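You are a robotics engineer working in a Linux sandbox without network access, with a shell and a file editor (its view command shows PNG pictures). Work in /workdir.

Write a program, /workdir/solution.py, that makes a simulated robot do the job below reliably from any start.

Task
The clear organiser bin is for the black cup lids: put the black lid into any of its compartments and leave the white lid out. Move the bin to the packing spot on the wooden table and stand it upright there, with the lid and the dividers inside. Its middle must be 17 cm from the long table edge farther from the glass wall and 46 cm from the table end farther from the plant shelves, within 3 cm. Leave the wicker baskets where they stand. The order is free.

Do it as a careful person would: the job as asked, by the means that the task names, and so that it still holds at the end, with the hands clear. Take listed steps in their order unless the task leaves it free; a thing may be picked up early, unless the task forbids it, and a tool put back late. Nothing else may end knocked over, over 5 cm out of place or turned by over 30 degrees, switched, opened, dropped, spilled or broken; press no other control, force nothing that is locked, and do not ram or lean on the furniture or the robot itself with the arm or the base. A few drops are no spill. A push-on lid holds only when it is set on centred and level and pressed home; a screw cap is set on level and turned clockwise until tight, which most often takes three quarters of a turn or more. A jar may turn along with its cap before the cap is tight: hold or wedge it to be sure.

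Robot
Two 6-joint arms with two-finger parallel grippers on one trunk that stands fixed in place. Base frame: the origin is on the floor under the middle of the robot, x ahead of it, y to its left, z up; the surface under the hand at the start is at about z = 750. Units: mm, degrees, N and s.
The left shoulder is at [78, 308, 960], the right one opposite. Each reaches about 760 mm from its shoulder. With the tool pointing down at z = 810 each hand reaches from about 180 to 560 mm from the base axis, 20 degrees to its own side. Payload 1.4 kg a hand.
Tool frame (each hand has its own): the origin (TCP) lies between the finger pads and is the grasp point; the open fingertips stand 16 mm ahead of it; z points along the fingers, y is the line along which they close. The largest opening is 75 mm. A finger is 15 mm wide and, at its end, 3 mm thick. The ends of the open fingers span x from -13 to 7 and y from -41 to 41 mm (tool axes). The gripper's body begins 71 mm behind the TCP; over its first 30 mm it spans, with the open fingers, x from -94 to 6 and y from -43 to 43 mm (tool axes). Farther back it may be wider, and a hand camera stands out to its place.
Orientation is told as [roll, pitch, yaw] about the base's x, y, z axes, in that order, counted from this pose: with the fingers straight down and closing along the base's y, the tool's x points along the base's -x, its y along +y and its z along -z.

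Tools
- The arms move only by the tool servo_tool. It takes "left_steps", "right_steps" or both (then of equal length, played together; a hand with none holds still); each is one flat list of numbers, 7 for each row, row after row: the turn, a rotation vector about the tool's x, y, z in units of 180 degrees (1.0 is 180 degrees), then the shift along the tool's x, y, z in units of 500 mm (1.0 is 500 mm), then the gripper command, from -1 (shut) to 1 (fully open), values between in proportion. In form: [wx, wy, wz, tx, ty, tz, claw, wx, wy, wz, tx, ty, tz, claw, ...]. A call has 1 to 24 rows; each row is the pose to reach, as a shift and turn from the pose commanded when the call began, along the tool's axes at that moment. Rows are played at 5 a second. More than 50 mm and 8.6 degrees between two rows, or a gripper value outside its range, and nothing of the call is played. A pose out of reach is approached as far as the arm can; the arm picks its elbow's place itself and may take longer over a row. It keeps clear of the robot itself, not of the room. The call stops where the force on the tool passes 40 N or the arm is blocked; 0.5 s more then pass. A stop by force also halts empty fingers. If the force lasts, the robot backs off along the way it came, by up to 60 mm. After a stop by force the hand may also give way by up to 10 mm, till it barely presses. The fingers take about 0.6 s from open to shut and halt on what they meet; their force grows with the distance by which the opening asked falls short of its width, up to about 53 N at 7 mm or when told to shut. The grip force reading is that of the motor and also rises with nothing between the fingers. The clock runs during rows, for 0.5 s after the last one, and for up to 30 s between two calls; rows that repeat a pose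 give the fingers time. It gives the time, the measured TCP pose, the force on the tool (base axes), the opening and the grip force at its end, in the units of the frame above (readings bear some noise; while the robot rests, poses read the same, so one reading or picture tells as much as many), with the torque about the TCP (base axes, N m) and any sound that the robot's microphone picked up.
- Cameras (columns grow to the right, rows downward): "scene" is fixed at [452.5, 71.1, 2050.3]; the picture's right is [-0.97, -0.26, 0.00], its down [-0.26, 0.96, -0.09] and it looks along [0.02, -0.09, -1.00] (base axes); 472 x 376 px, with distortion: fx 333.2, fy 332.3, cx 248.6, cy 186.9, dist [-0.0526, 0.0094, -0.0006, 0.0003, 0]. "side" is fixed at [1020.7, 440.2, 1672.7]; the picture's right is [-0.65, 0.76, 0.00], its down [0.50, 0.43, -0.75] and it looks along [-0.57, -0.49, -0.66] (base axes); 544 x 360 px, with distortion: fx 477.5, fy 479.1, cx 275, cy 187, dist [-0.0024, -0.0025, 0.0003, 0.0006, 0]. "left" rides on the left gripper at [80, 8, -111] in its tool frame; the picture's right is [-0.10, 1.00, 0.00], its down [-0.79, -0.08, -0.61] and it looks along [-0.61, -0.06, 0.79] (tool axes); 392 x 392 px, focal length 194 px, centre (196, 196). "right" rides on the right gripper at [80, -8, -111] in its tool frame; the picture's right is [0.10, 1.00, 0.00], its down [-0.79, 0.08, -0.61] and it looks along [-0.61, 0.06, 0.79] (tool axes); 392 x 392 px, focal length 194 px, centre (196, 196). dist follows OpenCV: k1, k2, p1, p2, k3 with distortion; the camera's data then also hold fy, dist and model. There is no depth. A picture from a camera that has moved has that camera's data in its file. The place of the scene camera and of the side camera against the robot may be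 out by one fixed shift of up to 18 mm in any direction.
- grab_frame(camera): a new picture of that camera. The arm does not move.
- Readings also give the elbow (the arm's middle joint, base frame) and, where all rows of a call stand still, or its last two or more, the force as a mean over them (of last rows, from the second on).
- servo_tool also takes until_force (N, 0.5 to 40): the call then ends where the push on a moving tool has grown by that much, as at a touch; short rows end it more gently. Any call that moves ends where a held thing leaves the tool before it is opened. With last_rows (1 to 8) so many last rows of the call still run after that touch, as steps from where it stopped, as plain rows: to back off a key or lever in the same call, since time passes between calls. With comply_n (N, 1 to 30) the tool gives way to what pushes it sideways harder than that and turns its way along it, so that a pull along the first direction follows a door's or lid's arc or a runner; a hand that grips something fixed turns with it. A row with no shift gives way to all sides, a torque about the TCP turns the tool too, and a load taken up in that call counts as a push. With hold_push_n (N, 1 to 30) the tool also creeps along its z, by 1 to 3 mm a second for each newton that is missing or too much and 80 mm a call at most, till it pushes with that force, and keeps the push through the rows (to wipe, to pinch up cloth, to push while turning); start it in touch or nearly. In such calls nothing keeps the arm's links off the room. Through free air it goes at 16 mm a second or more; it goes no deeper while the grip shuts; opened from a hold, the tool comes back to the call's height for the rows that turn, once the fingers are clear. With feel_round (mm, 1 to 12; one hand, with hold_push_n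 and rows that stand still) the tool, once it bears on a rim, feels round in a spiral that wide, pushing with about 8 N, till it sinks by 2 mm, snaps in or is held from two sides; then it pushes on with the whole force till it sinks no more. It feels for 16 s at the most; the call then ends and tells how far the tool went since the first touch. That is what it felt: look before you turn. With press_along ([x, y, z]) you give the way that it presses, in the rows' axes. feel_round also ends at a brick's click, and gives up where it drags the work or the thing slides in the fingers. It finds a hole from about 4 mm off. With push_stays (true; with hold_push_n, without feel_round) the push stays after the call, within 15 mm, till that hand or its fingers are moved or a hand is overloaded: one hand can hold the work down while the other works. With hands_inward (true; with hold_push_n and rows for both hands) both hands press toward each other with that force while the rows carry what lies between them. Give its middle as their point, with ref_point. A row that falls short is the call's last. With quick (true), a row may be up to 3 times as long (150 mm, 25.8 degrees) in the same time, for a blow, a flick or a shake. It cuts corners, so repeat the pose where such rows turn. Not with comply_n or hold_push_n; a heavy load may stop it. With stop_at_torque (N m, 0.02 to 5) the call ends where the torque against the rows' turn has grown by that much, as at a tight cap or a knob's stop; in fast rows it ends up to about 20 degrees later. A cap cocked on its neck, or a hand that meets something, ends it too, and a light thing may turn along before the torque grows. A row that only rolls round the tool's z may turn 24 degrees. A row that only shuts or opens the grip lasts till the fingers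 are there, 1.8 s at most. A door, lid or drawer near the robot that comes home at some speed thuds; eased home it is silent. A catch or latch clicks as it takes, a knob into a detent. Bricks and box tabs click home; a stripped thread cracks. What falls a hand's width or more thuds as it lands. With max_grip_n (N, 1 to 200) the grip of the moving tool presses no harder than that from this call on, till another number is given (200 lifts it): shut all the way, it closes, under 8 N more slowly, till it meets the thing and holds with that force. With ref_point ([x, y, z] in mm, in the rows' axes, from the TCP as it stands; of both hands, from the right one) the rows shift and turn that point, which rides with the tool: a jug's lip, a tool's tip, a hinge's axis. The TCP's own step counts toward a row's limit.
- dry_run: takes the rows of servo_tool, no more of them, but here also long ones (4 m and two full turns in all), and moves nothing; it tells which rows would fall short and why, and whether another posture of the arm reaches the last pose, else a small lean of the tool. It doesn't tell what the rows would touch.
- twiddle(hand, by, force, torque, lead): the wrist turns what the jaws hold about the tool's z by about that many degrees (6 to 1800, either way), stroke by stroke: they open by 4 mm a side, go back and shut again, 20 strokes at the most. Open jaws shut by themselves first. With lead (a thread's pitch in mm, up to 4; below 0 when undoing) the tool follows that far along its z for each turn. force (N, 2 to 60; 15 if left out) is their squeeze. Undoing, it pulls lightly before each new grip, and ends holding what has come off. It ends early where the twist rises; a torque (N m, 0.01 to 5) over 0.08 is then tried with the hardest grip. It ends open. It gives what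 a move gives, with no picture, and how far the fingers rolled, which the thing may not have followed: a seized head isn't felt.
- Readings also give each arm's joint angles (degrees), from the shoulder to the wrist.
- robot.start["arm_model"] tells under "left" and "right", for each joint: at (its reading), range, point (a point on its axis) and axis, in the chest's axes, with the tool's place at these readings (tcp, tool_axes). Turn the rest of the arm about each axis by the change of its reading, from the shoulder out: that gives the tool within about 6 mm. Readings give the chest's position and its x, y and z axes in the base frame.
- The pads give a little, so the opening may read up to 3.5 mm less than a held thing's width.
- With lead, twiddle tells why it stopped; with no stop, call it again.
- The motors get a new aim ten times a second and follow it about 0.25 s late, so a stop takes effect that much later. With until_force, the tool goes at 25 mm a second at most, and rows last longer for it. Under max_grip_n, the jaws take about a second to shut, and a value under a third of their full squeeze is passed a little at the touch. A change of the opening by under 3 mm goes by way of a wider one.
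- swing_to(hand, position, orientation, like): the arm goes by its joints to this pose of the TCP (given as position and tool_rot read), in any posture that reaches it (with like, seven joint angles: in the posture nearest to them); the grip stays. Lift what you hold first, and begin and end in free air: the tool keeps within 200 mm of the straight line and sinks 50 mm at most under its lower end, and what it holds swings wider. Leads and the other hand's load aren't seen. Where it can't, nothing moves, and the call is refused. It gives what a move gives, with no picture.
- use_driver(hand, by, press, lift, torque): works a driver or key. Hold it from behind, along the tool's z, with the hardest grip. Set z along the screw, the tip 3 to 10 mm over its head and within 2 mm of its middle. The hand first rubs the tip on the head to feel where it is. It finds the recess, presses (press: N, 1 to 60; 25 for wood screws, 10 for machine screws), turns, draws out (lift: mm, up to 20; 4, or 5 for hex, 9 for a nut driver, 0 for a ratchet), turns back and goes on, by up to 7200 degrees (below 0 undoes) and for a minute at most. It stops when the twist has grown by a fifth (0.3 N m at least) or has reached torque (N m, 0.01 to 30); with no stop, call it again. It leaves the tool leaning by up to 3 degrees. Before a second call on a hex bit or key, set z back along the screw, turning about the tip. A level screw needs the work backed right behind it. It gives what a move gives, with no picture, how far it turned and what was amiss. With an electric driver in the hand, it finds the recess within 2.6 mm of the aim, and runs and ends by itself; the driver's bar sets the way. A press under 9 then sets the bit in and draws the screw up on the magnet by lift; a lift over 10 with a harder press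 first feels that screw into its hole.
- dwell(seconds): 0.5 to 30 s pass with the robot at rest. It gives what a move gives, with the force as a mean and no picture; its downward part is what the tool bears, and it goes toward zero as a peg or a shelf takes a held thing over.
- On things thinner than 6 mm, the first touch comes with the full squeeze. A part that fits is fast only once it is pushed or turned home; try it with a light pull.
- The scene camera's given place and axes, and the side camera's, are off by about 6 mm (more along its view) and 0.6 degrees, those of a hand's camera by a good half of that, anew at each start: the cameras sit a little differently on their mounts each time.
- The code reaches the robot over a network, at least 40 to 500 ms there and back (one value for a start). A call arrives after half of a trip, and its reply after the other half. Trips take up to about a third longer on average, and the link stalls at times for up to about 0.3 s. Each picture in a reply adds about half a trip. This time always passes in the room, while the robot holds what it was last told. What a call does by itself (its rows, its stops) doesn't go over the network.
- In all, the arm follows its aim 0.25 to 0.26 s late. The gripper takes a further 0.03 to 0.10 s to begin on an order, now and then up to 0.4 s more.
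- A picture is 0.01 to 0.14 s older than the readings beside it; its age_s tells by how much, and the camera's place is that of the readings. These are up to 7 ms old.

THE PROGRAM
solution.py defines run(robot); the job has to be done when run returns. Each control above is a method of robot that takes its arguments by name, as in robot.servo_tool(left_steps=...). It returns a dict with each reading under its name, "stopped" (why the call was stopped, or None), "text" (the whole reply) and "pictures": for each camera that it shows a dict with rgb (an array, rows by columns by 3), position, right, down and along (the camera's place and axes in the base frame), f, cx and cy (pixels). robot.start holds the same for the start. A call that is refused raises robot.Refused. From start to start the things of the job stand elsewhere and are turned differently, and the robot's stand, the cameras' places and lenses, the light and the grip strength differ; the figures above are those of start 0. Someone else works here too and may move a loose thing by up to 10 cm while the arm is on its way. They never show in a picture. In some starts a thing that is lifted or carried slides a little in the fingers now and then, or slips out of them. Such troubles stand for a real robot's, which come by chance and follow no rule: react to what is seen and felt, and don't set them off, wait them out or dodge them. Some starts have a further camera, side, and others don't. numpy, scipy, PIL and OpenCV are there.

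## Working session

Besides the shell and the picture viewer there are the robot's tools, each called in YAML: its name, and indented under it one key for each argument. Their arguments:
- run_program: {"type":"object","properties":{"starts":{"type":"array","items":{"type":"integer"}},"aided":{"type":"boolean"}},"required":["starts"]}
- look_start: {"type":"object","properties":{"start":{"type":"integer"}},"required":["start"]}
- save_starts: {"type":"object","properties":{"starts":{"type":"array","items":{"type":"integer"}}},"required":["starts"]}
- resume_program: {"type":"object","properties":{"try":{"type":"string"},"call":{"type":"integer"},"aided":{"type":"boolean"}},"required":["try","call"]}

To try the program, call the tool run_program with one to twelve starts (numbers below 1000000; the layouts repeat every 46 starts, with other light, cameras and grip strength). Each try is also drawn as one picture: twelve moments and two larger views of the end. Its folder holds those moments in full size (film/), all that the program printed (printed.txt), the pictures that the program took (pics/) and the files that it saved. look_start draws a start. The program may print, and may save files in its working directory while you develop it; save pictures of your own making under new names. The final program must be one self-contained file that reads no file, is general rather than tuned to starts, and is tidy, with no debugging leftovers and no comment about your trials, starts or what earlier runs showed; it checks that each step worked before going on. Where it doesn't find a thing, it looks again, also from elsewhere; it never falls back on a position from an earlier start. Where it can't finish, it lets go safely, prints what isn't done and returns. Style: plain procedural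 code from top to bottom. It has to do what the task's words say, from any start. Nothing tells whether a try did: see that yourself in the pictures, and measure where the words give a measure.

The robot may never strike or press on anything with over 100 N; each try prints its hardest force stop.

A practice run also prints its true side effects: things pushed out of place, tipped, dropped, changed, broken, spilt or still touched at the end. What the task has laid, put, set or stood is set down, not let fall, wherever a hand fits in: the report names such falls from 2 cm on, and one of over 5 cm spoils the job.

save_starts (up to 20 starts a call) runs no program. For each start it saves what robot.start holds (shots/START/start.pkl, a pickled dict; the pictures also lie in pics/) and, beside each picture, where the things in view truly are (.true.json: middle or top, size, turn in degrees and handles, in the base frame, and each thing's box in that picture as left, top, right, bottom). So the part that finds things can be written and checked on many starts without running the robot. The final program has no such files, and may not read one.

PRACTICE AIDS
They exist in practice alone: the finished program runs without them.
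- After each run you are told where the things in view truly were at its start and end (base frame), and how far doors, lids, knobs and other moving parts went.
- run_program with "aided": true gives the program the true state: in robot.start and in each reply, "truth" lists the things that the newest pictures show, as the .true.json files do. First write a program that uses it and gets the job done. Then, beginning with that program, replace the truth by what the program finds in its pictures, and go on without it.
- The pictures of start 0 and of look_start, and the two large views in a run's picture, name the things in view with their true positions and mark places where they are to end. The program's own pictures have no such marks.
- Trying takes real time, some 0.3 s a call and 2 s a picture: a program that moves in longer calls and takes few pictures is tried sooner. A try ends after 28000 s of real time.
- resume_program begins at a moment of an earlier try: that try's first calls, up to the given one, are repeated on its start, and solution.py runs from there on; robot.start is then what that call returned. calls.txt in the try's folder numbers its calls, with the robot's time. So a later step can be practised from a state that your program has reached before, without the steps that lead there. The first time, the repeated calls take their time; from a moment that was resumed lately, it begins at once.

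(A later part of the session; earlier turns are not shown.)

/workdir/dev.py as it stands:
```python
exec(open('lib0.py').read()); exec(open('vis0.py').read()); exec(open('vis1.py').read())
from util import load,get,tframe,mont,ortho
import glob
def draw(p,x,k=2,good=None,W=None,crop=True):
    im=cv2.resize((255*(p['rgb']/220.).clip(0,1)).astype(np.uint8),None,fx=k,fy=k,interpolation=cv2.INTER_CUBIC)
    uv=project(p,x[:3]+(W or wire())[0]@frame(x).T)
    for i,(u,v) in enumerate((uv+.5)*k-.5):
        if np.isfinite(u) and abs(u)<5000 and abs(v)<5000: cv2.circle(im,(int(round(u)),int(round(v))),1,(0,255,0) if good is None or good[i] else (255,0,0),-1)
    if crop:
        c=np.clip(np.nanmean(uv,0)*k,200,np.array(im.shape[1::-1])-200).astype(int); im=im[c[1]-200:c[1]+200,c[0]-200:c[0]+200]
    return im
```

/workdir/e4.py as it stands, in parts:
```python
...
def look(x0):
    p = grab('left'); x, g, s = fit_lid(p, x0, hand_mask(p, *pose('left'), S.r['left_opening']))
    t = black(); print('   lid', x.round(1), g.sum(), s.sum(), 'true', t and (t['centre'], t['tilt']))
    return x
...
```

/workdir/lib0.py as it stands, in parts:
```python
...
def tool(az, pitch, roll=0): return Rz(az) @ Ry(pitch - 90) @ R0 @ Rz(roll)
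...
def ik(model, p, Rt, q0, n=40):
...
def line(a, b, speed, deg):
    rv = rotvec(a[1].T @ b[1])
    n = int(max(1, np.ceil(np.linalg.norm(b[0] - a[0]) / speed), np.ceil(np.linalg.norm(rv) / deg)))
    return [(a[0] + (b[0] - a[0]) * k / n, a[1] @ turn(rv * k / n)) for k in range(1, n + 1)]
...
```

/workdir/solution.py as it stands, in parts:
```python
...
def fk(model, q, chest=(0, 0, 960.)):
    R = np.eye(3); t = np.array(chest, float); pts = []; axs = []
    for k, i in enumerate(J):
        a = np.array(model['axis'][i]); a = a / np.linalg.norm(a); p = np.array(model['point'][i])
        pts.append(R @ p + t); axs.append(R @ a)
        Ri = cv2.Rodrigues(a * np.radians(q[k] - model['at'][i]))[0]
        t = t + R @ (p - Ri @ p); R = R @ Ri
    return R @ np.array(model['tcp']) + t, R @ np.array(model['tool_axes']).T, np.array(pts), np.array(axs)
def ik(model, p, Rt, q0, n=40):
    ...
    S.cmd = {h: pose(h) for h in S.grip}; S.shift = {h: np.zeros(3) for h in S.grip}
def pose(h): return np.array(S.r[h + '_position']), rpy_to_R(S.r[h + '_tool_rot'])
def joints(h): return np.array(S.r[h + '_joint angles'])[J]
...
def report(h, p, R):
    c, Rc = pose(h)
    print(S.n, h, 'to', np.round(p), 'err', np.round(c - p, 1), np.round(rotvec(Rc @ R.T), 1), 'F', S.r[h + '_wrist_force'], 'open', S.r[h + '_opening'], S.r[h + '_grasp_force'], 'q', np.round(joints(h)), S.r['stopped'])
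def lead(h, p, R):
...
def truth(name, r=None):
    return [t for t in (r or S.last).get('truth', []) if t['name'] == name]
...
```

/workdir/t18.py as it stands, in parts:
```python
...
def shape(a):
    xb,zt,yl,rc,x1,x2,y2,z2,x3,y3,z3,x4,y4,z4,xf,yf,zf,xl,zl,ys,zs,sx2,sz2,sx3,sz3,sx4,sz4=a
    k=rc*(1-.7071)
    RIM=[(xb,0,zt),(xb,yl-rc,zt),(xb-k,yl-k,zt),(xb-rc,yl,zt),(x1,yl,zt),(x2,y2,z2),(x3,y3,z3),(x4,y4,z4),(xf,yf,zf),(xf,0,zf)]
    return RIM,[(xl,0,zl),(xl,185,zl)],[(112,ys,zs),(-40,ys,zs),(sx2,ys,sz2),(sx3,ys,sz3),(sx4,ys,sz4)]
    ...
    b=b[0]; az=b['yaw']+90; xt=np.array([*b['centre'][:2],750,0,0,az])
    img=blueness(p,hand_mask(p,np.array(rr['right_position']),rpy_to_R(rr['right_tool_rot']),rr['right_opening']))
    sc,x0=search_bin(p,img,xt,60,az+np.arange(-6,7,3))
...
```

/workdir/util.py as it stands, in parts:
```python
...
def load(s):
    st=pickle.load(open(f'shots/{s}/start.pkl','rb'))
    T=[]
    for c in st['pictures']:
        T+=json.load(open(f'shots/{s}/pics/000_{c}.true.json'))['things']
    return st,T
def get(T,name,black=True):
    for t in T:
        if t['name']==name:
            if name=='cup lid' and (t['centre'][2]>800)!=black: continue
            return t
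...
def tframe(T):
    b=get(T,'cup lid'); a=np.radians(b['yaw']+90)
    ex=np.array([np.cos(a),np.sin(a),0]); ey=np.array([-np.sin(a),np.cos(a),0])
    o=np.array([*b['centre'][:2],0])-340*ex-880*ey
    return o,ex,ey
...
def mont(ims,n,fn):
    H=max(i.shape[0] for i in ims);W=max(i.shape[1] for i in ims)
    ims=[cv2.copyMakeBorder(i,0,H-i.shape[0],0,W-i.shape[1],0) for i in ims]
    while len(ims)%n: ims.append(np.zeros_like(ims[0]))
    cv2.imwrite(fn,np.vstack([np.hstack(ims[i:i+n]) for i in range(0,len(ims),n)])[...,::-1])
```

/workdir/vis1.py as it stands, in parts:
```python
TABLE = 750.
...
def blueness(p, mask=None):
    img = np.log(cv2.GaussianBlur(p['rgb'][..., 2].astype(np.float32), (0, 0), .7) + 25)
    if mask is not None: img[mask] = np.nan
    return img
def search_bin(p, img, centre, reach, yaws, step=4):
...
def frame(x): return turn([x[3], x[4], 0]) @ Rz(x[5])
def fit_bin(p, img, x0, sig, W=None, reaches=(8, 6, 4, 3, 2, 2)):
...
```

View /workdir/v/a.png

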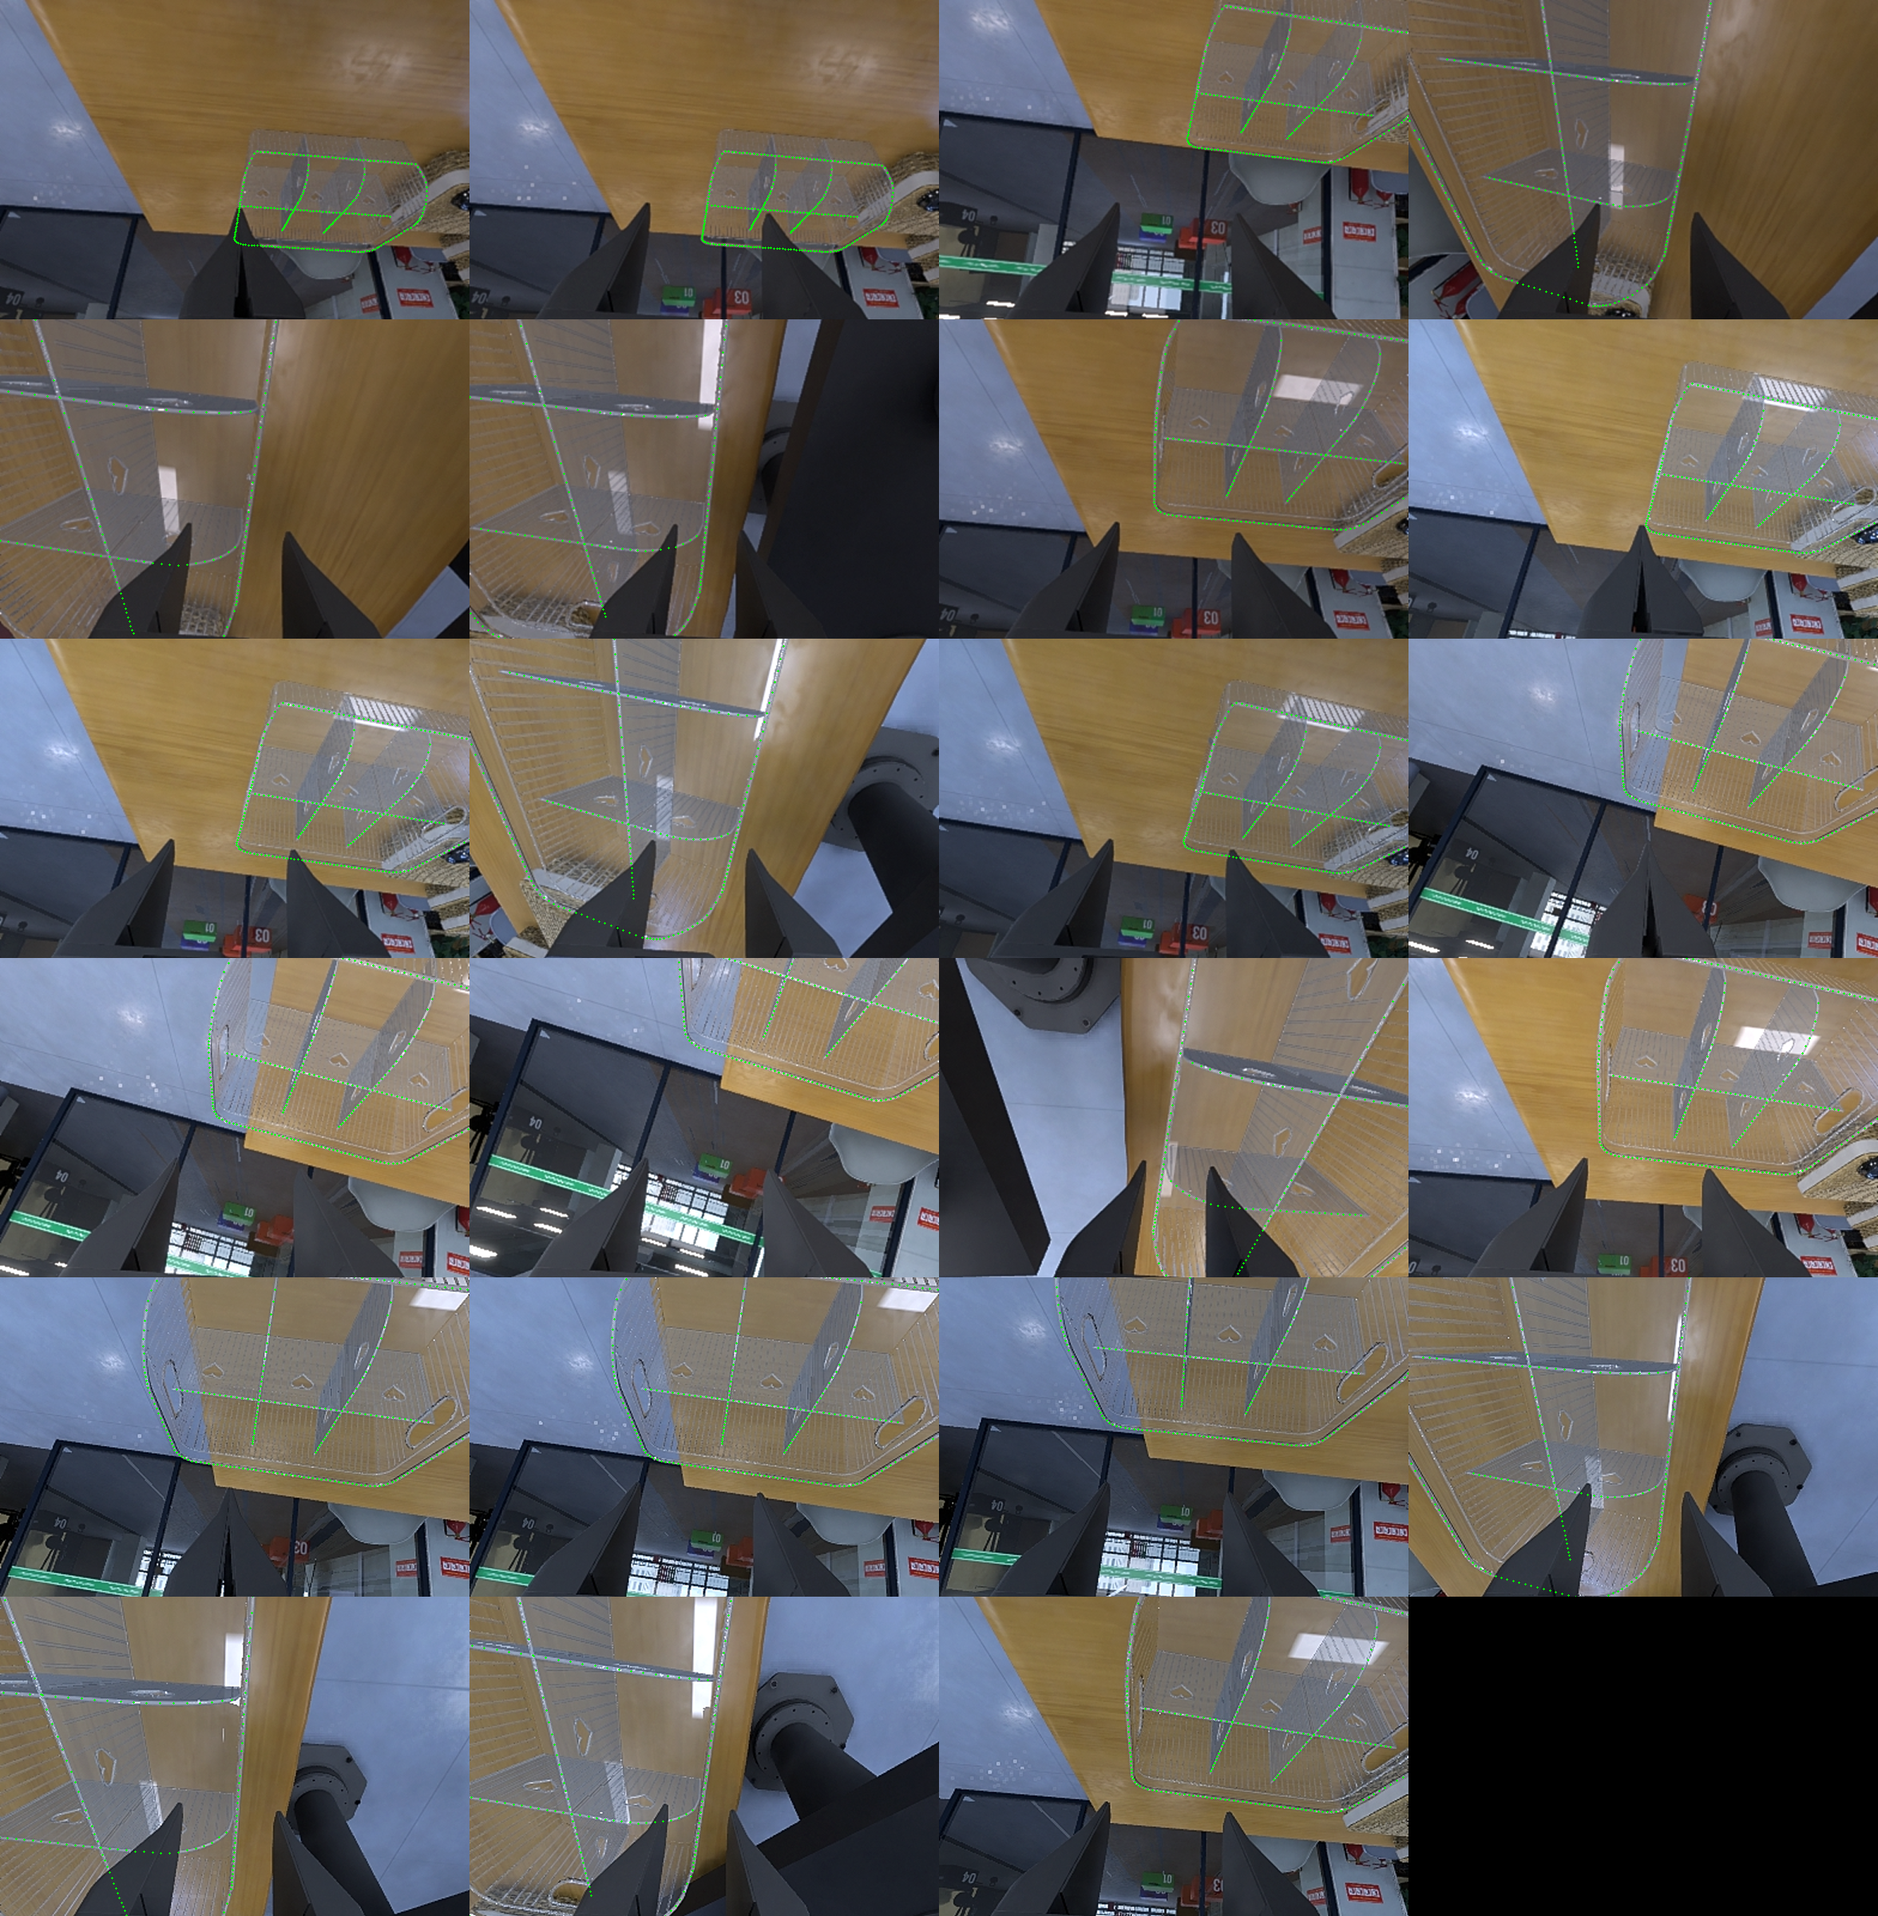

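```bash
cd /workdir && python3 - <<'E'
import re
s=open('vis1.py').read()
s=re.sub(r'RIM = .*','RIM = [(123.5, 0, 176), (123.5, 167, 176), (115, 188, 176), (94, 196.5, 176), (-48, 196.5, 176), (-69, 196, 169), (-93, 194, 146), (-112.5, 189, 116), (-123.5, 172, 74), (-123.5, 0, 74)]',s,1)
s=re.sub(r'SHORT = .*','SHORT = [(111, 60, 131), (-41, 60, 131), (-72, 60, 129), (-100, 60, 113), (-118, 60, 85)]',s,1)
s+='''def on_plane(p, uv, z):
    K = np.array([[p['f'], 0, p['cx']], [0, p.get('fy', p['f']), p['cy']], [0, 0, 1]])
    xy = cv2.undistortPoints(np.float64(uv).reshape(-1, 1, 2), K, np.float64(p.get('dist', np.zeros(5))))[:, 0]
    rays = xy[:, :1] * p['right'] + xy[:, 1:] * p['down'] + p['along']
    return p['position'] + rays * ((z - p['position'][2]) / np.minimum(rays[:, 2], -1e-3))[:, None]
def reseated(p, seen, true):
    A = frame(true) @ frame(seen).T
    return dict(p, position=true[:3] + A @ (p['position'] - seen[:3]), **{k: A @ p[k] for k in ('right', 'down', 'along')})
def table_border(p):
    rgb = cv2.GaussianBlur(p['rgb'].astype(np.float32), (0, 0), 1)
    warm = rgb[..., 0] - rgb[..., 2]
    wood = np.uint8((warm > .25 * np.percentile(warm, 90)) & (rgb[..., 0] > .5 * np.median(rgb[..., 0][warm > np.percentile(warm, 85)])))
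    wood = cv2.morphologyEx(wood, cv2.MORPH_OPEN, np.ones((3, 3)))
    outlines = cv2.findContours(wood, cv2.RETR_EXTERNAL, cv2.CHAIN_APPROX_NONE)[0]
    uv = max(outlines, key=cv2.contourArea)[:, 0]
    uv = uv[np.all((uv > 2) & (uv < np.array(wood.shape[::-1]) - 3), 1)]
    return on_plane(p, uv, TABLE)
'''
open('vis1.py','w').write(s)
E
cat > t19.py <<'E'
exec(open('dev.py').read())
im=np.full((1000,1700,3),255,np.uint8)
def plot(P,o,ex,ey,col):
    x=(P-o)@ex; y=(P-o)@ey
    for a,b in zip(x,y):
        if abs(a)<60: cv2.circle(im,(int(100+b),int(250-a*4)),1,col,-1)
        if abs(b)<60: cv2.circle(im,(int(100+a),int(750-b*4)),1,col,-1)
rng=np.random.default_rng(0)
for s in list(range(38))+[39]:
    st,T=load(s); b=get(T,'clear organiser bin'); az=b['yaw']+90; o,ex,ey=tframe(T)
    p=st['pictures']['scene']; img=blueness(p); xt=np.array([*b['centre'][:2],750,0,0,az])
    sc,x0=search_bin(p,img,xt,60,[az]); x,g,seen=fit_bin(p,img,x0,[30,30,10,.5,.5,5])
    plot(table_border(reseated(p,x,xt)),o,ex,ey,tuple(int(c) for c in rng.integers(0,220,3)))
for y in(250,750):
    for k in range(-4,5): cv2.line(im,(0,y+40*k),(1700,y+40*k),(0,0,0) if k==0 else (200,200,200))
for k in range(17): cv2.line(im,(100*k,0),(100*k,1000),(0,0,0) if k==1 else (200,200,200))
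cv2.imwrite('v/a.png',im)
E
python3 t19.py
```

```text
<stdin>:3: DeprecationWarning: 'count' is passed as positional argument
<stdin>:4: DeprecationWarning: 'count' is passed as positional argument
```

View /workdir/v/a.png

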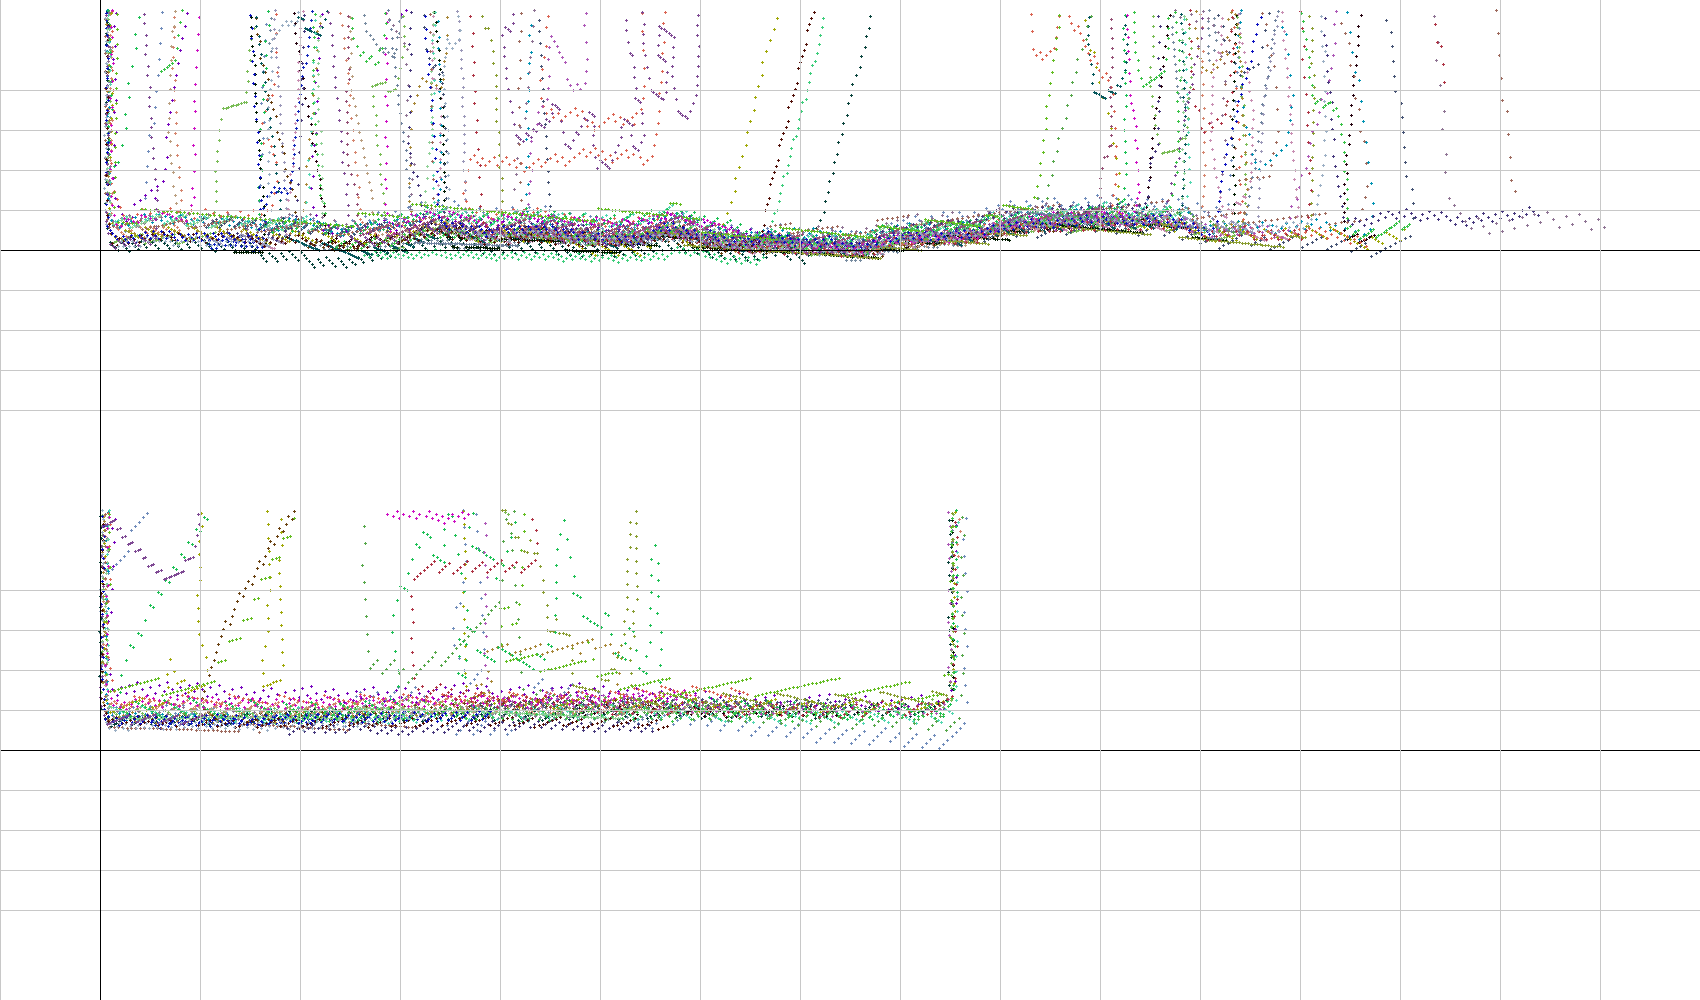

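```bash
cd /workdir && cat > t20.py <<'E'
exec(open('dev.py').read())
st,T=load(0); m=st['arm_model']['left']; q0=np.array(st['left_joint angles'])[J]
seen=set()
for s in list(range(38))+[39]:
    st,T=load(s); o,ex,ey=tframe(T); az=round(np.degrees(np.arctan2(ex[1],ex[0])))
    key=(az,round(o@ex,-1),round(o@ey,-1))
    if key in seen: continue
    seen.add(key)
    L=o+340*ex+880*ey+[0,0,853]; G=o+170*ex+460*ey+[0,0,750]
    print(s,key,'lid',L.round())
    for roll in(90,-90):
        out=[]
        for da in(-45,-30,-15,0,15,30,45,60):
            best=None
            for pitch in range(10,65,5):
                R=tool(az+da,pitch,roll); p=L-40*ex+[0,0,22]
                ok=True
                for pp in(p,p-45*R[:,2]):
                    q,e,mg=ik(m,pp,R,q0,50)
                    if e>1 or mg<4: ok=False;break
                if ok: best=pitch;break
            out.append('%2d'%best if best else ' -')
        o2=[]
        for cy in(120,0):
            r=[]
            for da in(-60,-45,-30,-15,0,15):
                R=tool(az+da,60,roll); p=G-65*ex+cy*ey+[0,0,87]; mm=99
                for pp in(p,p+[0,0,130]):
                    q,e,mg=ik(m,pp,R,q0,50); mm=min(mm,mg if e<1 else -1)
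                r.append('%2d'%mm if mm>=0 else ' -')
            o2.append(' '.join(r))
        print('   roll %3d pinch'%roll,' '.join(out),'  put',' | '.join(o2))
E
time python3 t20.py
```

```text
0 (0, np.float64(180.0), np.float64(-610.0)) lid [520. 270. 853.]
   roll  90 pinch 10 15 20 15 15 10 10 10   put 30 46 45 37 26 14 | 36 40 31 16  -  -
   roll -90 pinch 10 10 15 20 15 15  -  -   put 39 23  5  -  -  - | 29 13  -  -  -  -
1 (45, np.float64(230.0), np.float64(-710.0)) lid [283. 523. 853.]
   roll  90 pinch  -  - 45 40 35 15 10 10   put 30 37 36 27 17  8 | 47 39 29 16  0  -
   roll -90 pinch 10 15 35 40 45  -  -  -   put 19  0  -  -  -  - | 13  -  -  -  -  -
2 (0, np.float64(230.0), np.float64(-660.0)) lid [570. 220. 853.]
   roll  90 pinch 10 15 15 10 10 10 10 15   put 27 43 41 32 18  - | 33 28  -  -  -  -
   roll -90 pinch 10 10 15 15 15 10  -  -   put 39 24  7  -  -  - | 31 15  0  -  -  -
3 (0, np.float64(280.0), np.float64(-710.0)) lid [620. 170. 853.]
   roll  90 pinch 10 10 10 10 10 10 10  -   put 25 40 32 16  -  - |  -  -  -  -  -  -
   roll -90 pinch 10 10 10 10 10 10  -  -   put 39 24  8  -  -  - |  -  -  -  -  -  -
4 (0, np.float64(230.0), np.float64(-610.0)) lid [570. 270. 853.]
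   roll  90 pinch 10 15 15 15 10 10 10 10   put 23 39 46 38 28 14 | 31 39 30 12  -  -
   roll -90 pinch 10 10 10 15 15 10  -  -   put 44 28 12  -  -  - | 34 18  2  -  -  -
6 (45, np.float64(230.0), np.float64(-660.0)) lid [248. 558. 853.]
   roll  90 pinch  -  - 60 45 40 30 10 10   put 19 26 33 27 20 12 | 47 42 33 22 10  -
   roll -90 pinch 10 10 20 35 40 45  -  -   put 13  4  -  -  -  - | 15  -  -  -  -  -
7 (0, np.float64(180.0), np.float64(-660.0)) lid [520. 220. 853.]
   roll  90 pinch 10 15 15 15 10 10 10 15   put 33 48 41 31 18  1 | 38 31 13  -  -  -
   roll -90 pinch 10 10 15 20 15 10  -  -   put 34 18  1  -  -  - | 26 11  -  -  -  -
8 (0, np.float64(280.0), np.float64(-660.0)) lid [620. 220. 853.]
   roll  90 pinch 10 10 10 10 10 10 10  -   put 22 37 40 31 16  - | 29  -  -  -  -  -
   roll -90 pinch 10 10 10 10 10 10  -  -   put 44 28 12  -  -  - | 26 20  4  -  -  -
9 (45, np.float64(230.0), np.float64(-610.0)) lid [212. 594. 853.]
   roll  90 pinch  -  -  - 40 40 35 20 10   put 10 15 22 26 19 13 | 34 41 35 26 16  6
   roll -90 pinch 15 10 10 25 35 40 60  -   put  6  5  -  -  -  - | 18  -  -  -  -  -
11 (0, np.float64(230.0), np.float64(-710.0)) lid [570. 170. 853.]
   roll  90 pinch 10 15 15 10 10 10 10  -   put 30 42 34 21  -  - |  -  -  -  -  -  -
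   roll -90 pinch 10 10 15 15 10 10  -  -   put 35 20  3  -  -  - |  - 13  -  -  -  -
13 (0, np.float64(280.0), np.float64(-610.0)) lid [620. 270. 853.]
   roll  90 pinch 10 10 10 10 10 10 10 10   put 18 34 46 38 28 13 | 26 36 26  -  -  -
   roll -90 pinch 10 10 10 10 10 10 10  -   put 46 33 17  0  -  - | 37 23  7  -  -  -
20 (0, np.float64(180.0), np.float64(-710.0)) lid [520. 170. 853.]
   roll  90 pinch 15 15 15 10 10 10 10 35   put 35 43 34 22  0  - | 23  -  -  -  -  -
   roll -90 pinch 10 15 15 15 15  -  -  -   put 30 15  -  -  -  - | 24  8  -  -  -  -
29 (45, np.float64(180.0), np.float64(-610.0)) lid [177. 559. 853.]
   roll  90 pinch  -  -  - 55 50 45 35 10   put 13 19 25 19 13  8 | 36 39 30 21 11  1
   roll -90 pinch 15 10 10 30 40 45 50  -   put  3  -  -  -  -  - |  7  -  -  -  -  -
32 (45, np.float64(180.0), np.float64(-710.0)) lid [247. 488. 853.]
   roll  90 pinch  -  - 50 50 40 20 10 10   put 32 38 30 21 12  3 | 44 35 24 10  -  -
   roll -90 pinch 10 20 40 50 50  -  -  -   put  8  -  -  -  -  - |  5  -  -  -  -  -
real	0m48.205s
user	0m47.920s
sys	0m0.187s
```

```bash
cd /workdir && cat > t21.py <<'E'
from util import *
import glob
ims=[]
for s in(7,13,24):
    fs=sorted(glob.glob(f'runs/007_start{s}/g*_left.pkl'))
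    for f in [fs[0],fs[2],fs[4],fs[6]]:
        p=pickle.load(open(f,'rb'))[0]['pictures']['left']
        ims.append(cv2.resize(p['rgb'],None,fx=1.25,fy=1.25,interpolation=cv2.INTER_CUBIC))
mont(ims,4,'v/a.png')
E
python3 t21.py
```

```text
(no output)
```

View /workdir/v/a.png

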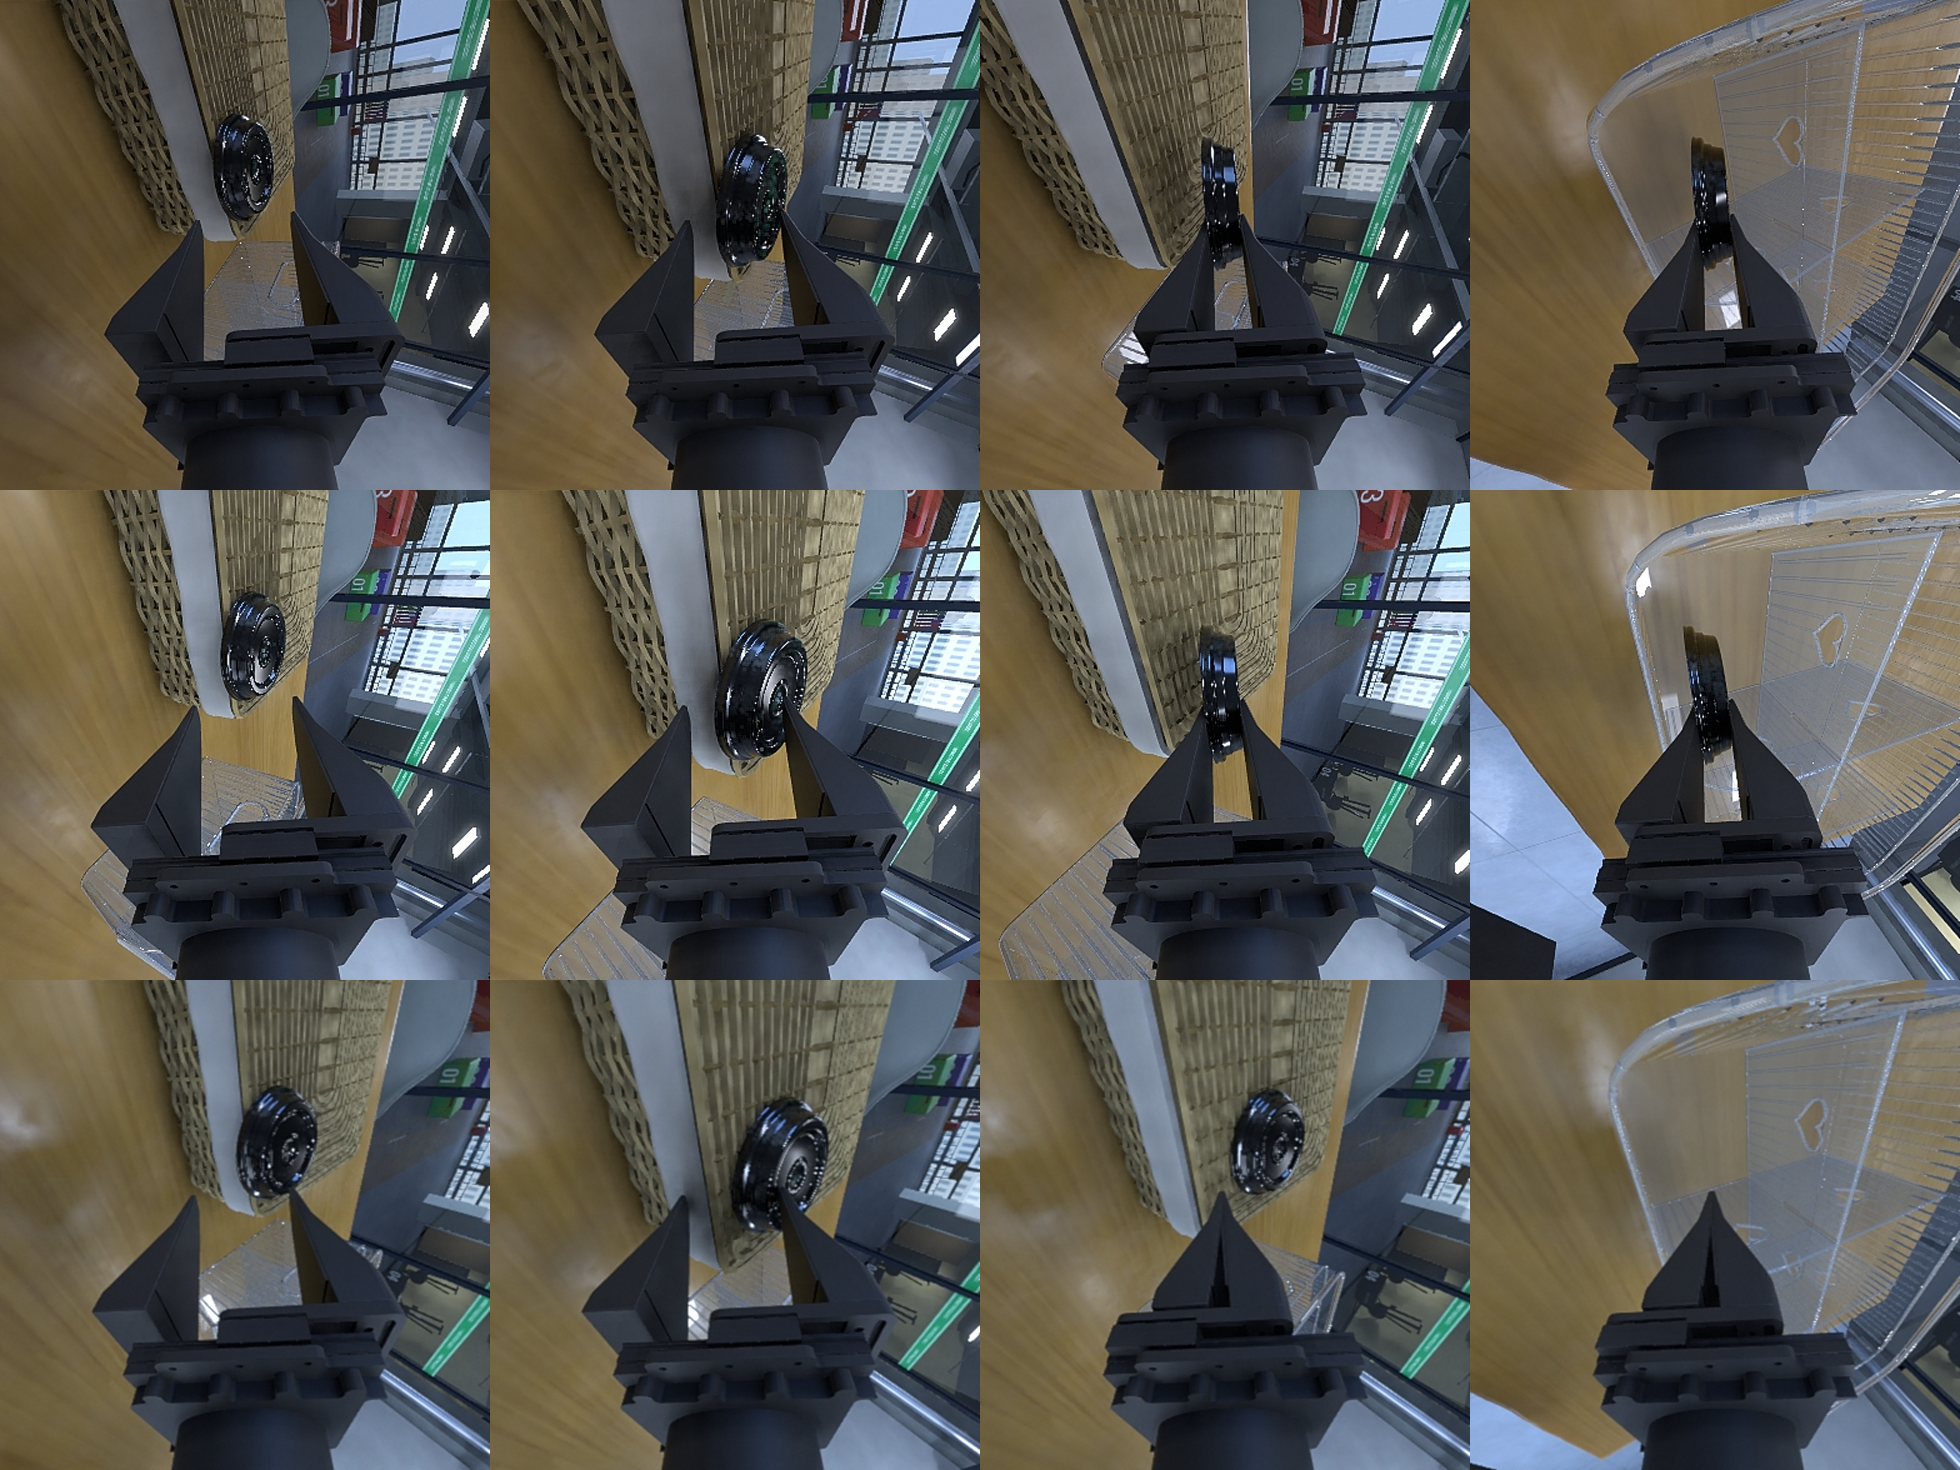

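```bash
cd /workdir && cat > main.py <<'E'
"""Stands the organiser bin on the packing spot and puts the black cup lid into it.

The right hand pinches the bin's low front wall and slides the bin over the table. The lid is wider than
the gripper opens, so the left hand pinches it where it overhangs what it lies on.

Lengths are in mm, angles in degrees. A tool pose is a pair (position, axes). The place of a thing is
[x, y, z, tilt about x, tilt about y, yaw]. The table's x runs away from the robot, towards the glass
wall, and its y to the left, towards the plant shelves.
"""
from types import SimpleNamespace

import cv2
import numpy as np
from scipy.spatial.transform import Rotation

TABLE_Z = 750.0
SPOT = (170.0, 460.0, 0.0)          # from the table's near right corner
EDGE_ROUNDING = 5.0                 # the table reaches this far beyond the border seen from above

# The bin's bright edges from the middle of its foot, left half; the low wall is at -x.
BIN_EDGES = [
    [(123.5, 0, 176), (123.5, 167, 176), (115, 188, 176), (94, 196.5, 176), (-48, 196.5, 176), (-69, 196, 169),
     (-93, 194, 146), (-112.5, 189, 116), (-123.5, 172, 74), (-123.5, 0, 74)],
    [(-5, 0, 131), (-5, 185, 131)],
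    [(111, 60, 131), (-41, 60, 131), (-72, 60, 129), (-100, 60, 113), (-118, 60, 85)]]
# Their straight, level stretches: middle, axis along which they run, length.
BIN_BARS = [((123.5, 0, 176), 1, 320), ((-123.5, 0, 74), 1, 340), ((-5, 0, 131), 1, 360),
            ((25, 196.5, 176), 0, 140), ((25, -196.5, 176), 0, 140), ((30, 60, 131), 0, 160), ((30, -60, 131), 0, 160)]
BIN_FLOOR = 4.0

LID_RADIUS = 46.7
LID_HEIGHT = 18.5
LID_PROFILE = [(LID_RADIUS, 0), (45, 8), (38.5, LID_HEIGHT)]
COVER_THICKNESS = 8.0

FULL_OPENING = 75.0
FINGERTIP = 16.0
# Outlines of the open fingertips as the left hand's camera sees them, in the tool's axes.
FINGER_OUTLINES = [
    [(6, -48.2, -13.1), (6, -44.5, 4.4), (6, -42, 16.3), (6, -38.2, 16.3), (-1, -37.5, 13.6), (-3.2, -37.5, 12.7),
     (-10.3, -37.5, 5.7)],
    [(-15.1, 37.5, 2.6), (-7.3, 37.5, 12.2), (-2.1, 37.5, 16.5), (6, 38.2, 16.3), (6, 41.3, 16.3), (6, 43.7, 2.4),
     (6, 45.9, -8.5), (6, 52.7, -25.1)]]
JOINTS = [0, 1, 3, 4, 5, 6]         # the entries of a joint reading that move
JOINT_LAG = np.array([0.2, 0.38, 0.37, 0.3, 0.25, 0.22])
TOOL_DOWN = np.diag([-1.0, 1.0, -1.0])
SIDES = {'left': 1, 'right': -1}
VIEW_AXES = ('right', 'down', 'along')


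class Setback(Exception):
    """A step did not work; the job goes on from a fresh look."""


# ---------------------------------------------------------------- geometry

def turn(vector):
    return cv2.Rodrigues(np.radians(np.array(vector, float)))[0]


def turn_vector(axes):
    return np.degrees(Rotation.from_matrix(axes).as_rotvec())


def yawed(angle):
    return turn([0, 0, angle])


def tool_axes(azimuth, pitch, roll=0):
    """Axes of a tool that points `pitch` below level. With a roll of 90 one finger is above the other."""
    return yawed(azimuth) @ turn([0, pitch - 90, 0]) @ TOOL_DOWN @ yawed(roll)


def axes_of(place):
    return turn([place[3], place[4], 0]) @ yawed(place[5])


def to_base(place, points):
    return place[:3] + np.asarray(points, float) @ axes_of(place).T


def to_local(place, points):
    return (np.asarray(points, float) - place[:3]) @ axes_of(place)


def pose_at(place, point, azimuth, pitch, roll=0):
    return to_base(place, point), axes_of(place) @ tool_axes(azimuth, pitch, roll)


def raised(pose, height):
    return pose[0] + [0, 0, height], pose[1]


def backed(pose, distance):
    return pose[0] - distance * pose[1][:, 2], pose[1]


def points_along(lines, step):
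    """Evenly spaced points on polylines, and the directions there."""
    points, directions = [], []
    for line in lines:
        for a, b in zip(np.array(line, float), np.array(line[1:], float)):
            length = np.linalg.norm(b - a)
            count = max(1, round(length / step))
            points += [a + (b - a) * (k + 0.5) / count for k in range(count)]
            directions += [(b - a) / length] * count
    return np.array(points), np.array(directions)


# ---------------------------------------------------------------- arms

def connect(robot):
    bot = SimpleNamespace(robot=robot, reading=robot.start, aim={}, opening={}, mount={}, table_yaw=0.0,
                          camera_shift={name: np.zeros(3) for name in ('left', 'right', 'scene')}, finger_match=0.0)
    for hand in SIDES:
        position, axes = bot.aim[hand] = tool_pose(bot, hand)
        bot.opening[hand] = FULL_OPENING
        picture = robot.start['pictures'][hand]
        bot.mount[hand] = dict(picture, position=(picture['position'] - position) @ axes,
                               **{name: picture[name] @ axes for name in VIEW_AXES})
    return bot


def tool_pose(bot, hand):
    axes = Rotation.from_euler('xyz', bot.reading[hand + '_tool_rot'], degrees=True).as_matrix() @ TOOL_DOWN
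    return np.array(bot.reading[hand + '_position'], float), axes


def arm_chain(bot, hand, angles):
    """The tool's pose at these joint angles, and a point on each joint's axis with its direction."""
    model = bot.robot.start['arm_model'][hand]
    axes, origin = np.eye(3), np.array(bot.robot.start['chest position'], float)
    points, directions = [], []
    for angle, joint in zip(angles, JOINTS):
        point, direction = np.array(model['point'][joint]), np.array(model['axis'][joint])
        points.append(axes @ point + origin)
        directions.append(axes @ direction)
        step = turn(direction * (angle - model['at'][joint]))
        origin, axes = origin + axes @ (point - step @ point), axes @ step
    pose = axes @ model['tcp'] + origin, axes @ np.array(model['tool_axes']).T
    return pose, np.array(points), np.array(directions)


def solve_arm(bot, hand, pose):
    """Joint angles for a pose and their least distance from a limit, which is -1 for a pose out of reach."""
    low, high = np.array(bot.robot.start['arm_model'][hand]['range'])[JOINTS].T
    angles = np.array(bot.reading[hand + '_joint angles'])[JOINTS]
    for _ in range(50):
        (position, axes), points, directions = arm_chain(bot, hand, angles)
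        error = np.r_[pose[0] - position, 200 * np.radians(turn_vector(pose[1] @ axes.T))]
        if np.linalg.norm(error) < 0.05:
            return angles, min((angles - low).min(), (high - angles).min())
        jacobian = np.vstack([np.cross(directions, position - points).T, 200 * directions.T])
        step = np.degrees(np.linalg.solve(jacobian.T @ jacobian + 20 * np.eye(6), jacobian.T @ error))
        angles = np.clip(angles + step * min(1, 20 / np.abs(step).max()), low, high)
    return angles, -1


def reachable(bot, hand, poses, margin=4):
    return all(solve_arm(bot, hand, pose)[1] >= margin for pose in poses)


def first_reachable(bot, hand, poses, purpose):
    for pose in poses:
        if reachable(bot, hand, [pose]):
            return pose
    raise Setback(f'the {hand} hand cannot reach {purpose}')


def play(bot, hand, poses, opening=None, **options):
    """Sends one row for each pose, while the fingers go evenly to `opening`."""
    last = bot.opening[hand] if opening is None else opening
    openings = np.linspace(bot.opening[hand], last, len(poses) + 1)[1:]
    for first in range(0, len(poses), 24):
        position, axes = bot.aim[hand]
        rows = []
        for pose, width in zip(poses[first:first + 24], openings[first:]):
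            rows += [*turn_vector(axes.T @ pose[1]) / 180, *(pose[0] - position) @ axes / 500,
                     2 * width / FULL_OPENING - 1]
        bot.reading = bot.robot.servo_tool(**{hand + '_steps': [float(value) for value in rows]}, **options)
        bot.aim[hand], bot.opening[hand] = pose, width
        if bot.reading['stopped']:
            bot.aim[hand] = tool_pose(bot, hand)
            raise Setback(f'the {hand} hand stopped: {bot.reading["stopped"]}')


def straight(start, end, stride):
    rotation = turn_vector(start[1].T @ end[1])
    count = int(max(1, np.ceil(np.linalg.norm(end[0] - start[0]) / stride), np.ceil(np.linalg.norm(rotation) / 7.5)))
    return [(start[0] + (end[0] - start[0]) * k / count, start[1] @ turn(rotation * k / count))
            for k in range(1, count + 1)]


def led(bot, hand, pose):
    """The pose to command so that the joints, which stop short by their friction, come to rest at `pose`."""
    now, goal = solve_arm(bot, hand, tool_pose(bot, hand))[0], solve_arm(bot, hand, pose)[0]
    plain = arm_chain(bot, hand, goal)[0]
    ahead = arm_chain(bot, hand, goal + JOINT_LAG * np.clip((goal - now) / 0.2, -1, 1))[0]
    return pose[0] + ahead[0] - plain[0], ahead[1] @ plain[1].T @ pose[1]


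def move(bot, hand, pose, stride=35, opening=None, **options):
    """Moves the tool along a straight line, by `stride` in each row."""
    if not reachable(bot, hand, [pose], 0):
        raise Setback(f'a pose is out of reach of the {hand} hand')
    play(bot, hand, straight(bot.aim[hand], led(bot, hand, pose), stride), opening, **options)


def swing(bot, hand, pose, opening=None):
    """Moves through free air by turning all joints evenly."""
    start, goal = solve_arm(bot, hand, bot.aim[hand])[0], solve_arm(bot, hand, pose)[0]
    count = 2
    while True:
        poses = [arm_chain(bot, hand, angles)[0] for angles in np.linspace(start, goal, count)]
        if all(len(straight(a, b, 42)) == 1 for a, b in zip(poses, poses[1:])):
            break
        count += 1
    play(bot, hand, straight(bot.aim[hand], poses[0], 42)[:-1] + poses, opening)


def set_fingers(bot, hand, opening, **options):
    """Opens or shuts the fingers in place and gives the opening that they come to."""
    bot.opening[hand] = opening
    play(bot, hand, [bot.aim[hand]] * 4, **options)
    return bot.reading[hand + '_opening']


def rise(bot, hand, height=1000.0):
    """Lifts the hand straight up, leaning the tool outwards where the wrist needs it."""
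    position, axes = tool_pose(bot, hand)
    if position[2] < height - 20:
        outwards = position - arm_chain(bot, hand, np.zeros(6))[1][0]
        hinge = np.array([outwards[1], -outwards[0], 0]) / np.hypot(*outwards[:2])
        poses = [(np.r_[position[:2], height], turn(hinge * lean) @ axes) for lean in (0, 10, 20, 30, -10, -20, -30)]
        move(bot, hand, first_reachable(bot, hand, poses, 'a place above the things'), 25)


def park(bot, hand):
    """Brings the hand up and to its own side, out of the scene camera's way."""
    azimuth = bot.table_yaw + 75 * SIDES[hand]
    shoulder = arm_chain(bot, hand, np.zeros(6))[1][0]
    pose = np.r_[shoulder[:2], 1020] + yawed(azimuth) @ [300, 0, 0], tool_axes(azimuth, 75)
    if np.linalg.norm(pose[0] - tool_pose(bot, hand)[0]) > 30:
        rise(bot, hand)
        swing(bot, hand, pose, FULL_OPENING)


# ---------------------------------------------------------------- pictures

def project(picture, points):
    offset = np.asarray(points, float) - picture['position']
    depth = offset @ picture['along']
    depth = np.where(depth > 1, depth, np.nan)
    x, y = offset @ picture['right'] / depth, offset @ picture['down'] / depth
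    if 'dist' in picture:
        k1, k2, p1, p2, k3 = picture['dist']
        r2 = x * x + y * y
        radial = 1 + r2 * (k1 + r2 * (k2 + r2 * k3))
        x, y = (x * radial + 2 * p1 * x * y + p2 * (r2 + 2 * x * x),
                y * radial + 2 * p2 * x * y + p1 * (r2 + 2 * y * y))
    return np.stack([picture['cx'] + picture['f'] * x, picture['cy'] + picture.get('fy', picture['f']) * y], -1)


def on_level(picture, pixels, z):
    """Where the rays of these pixels meet the height z."""
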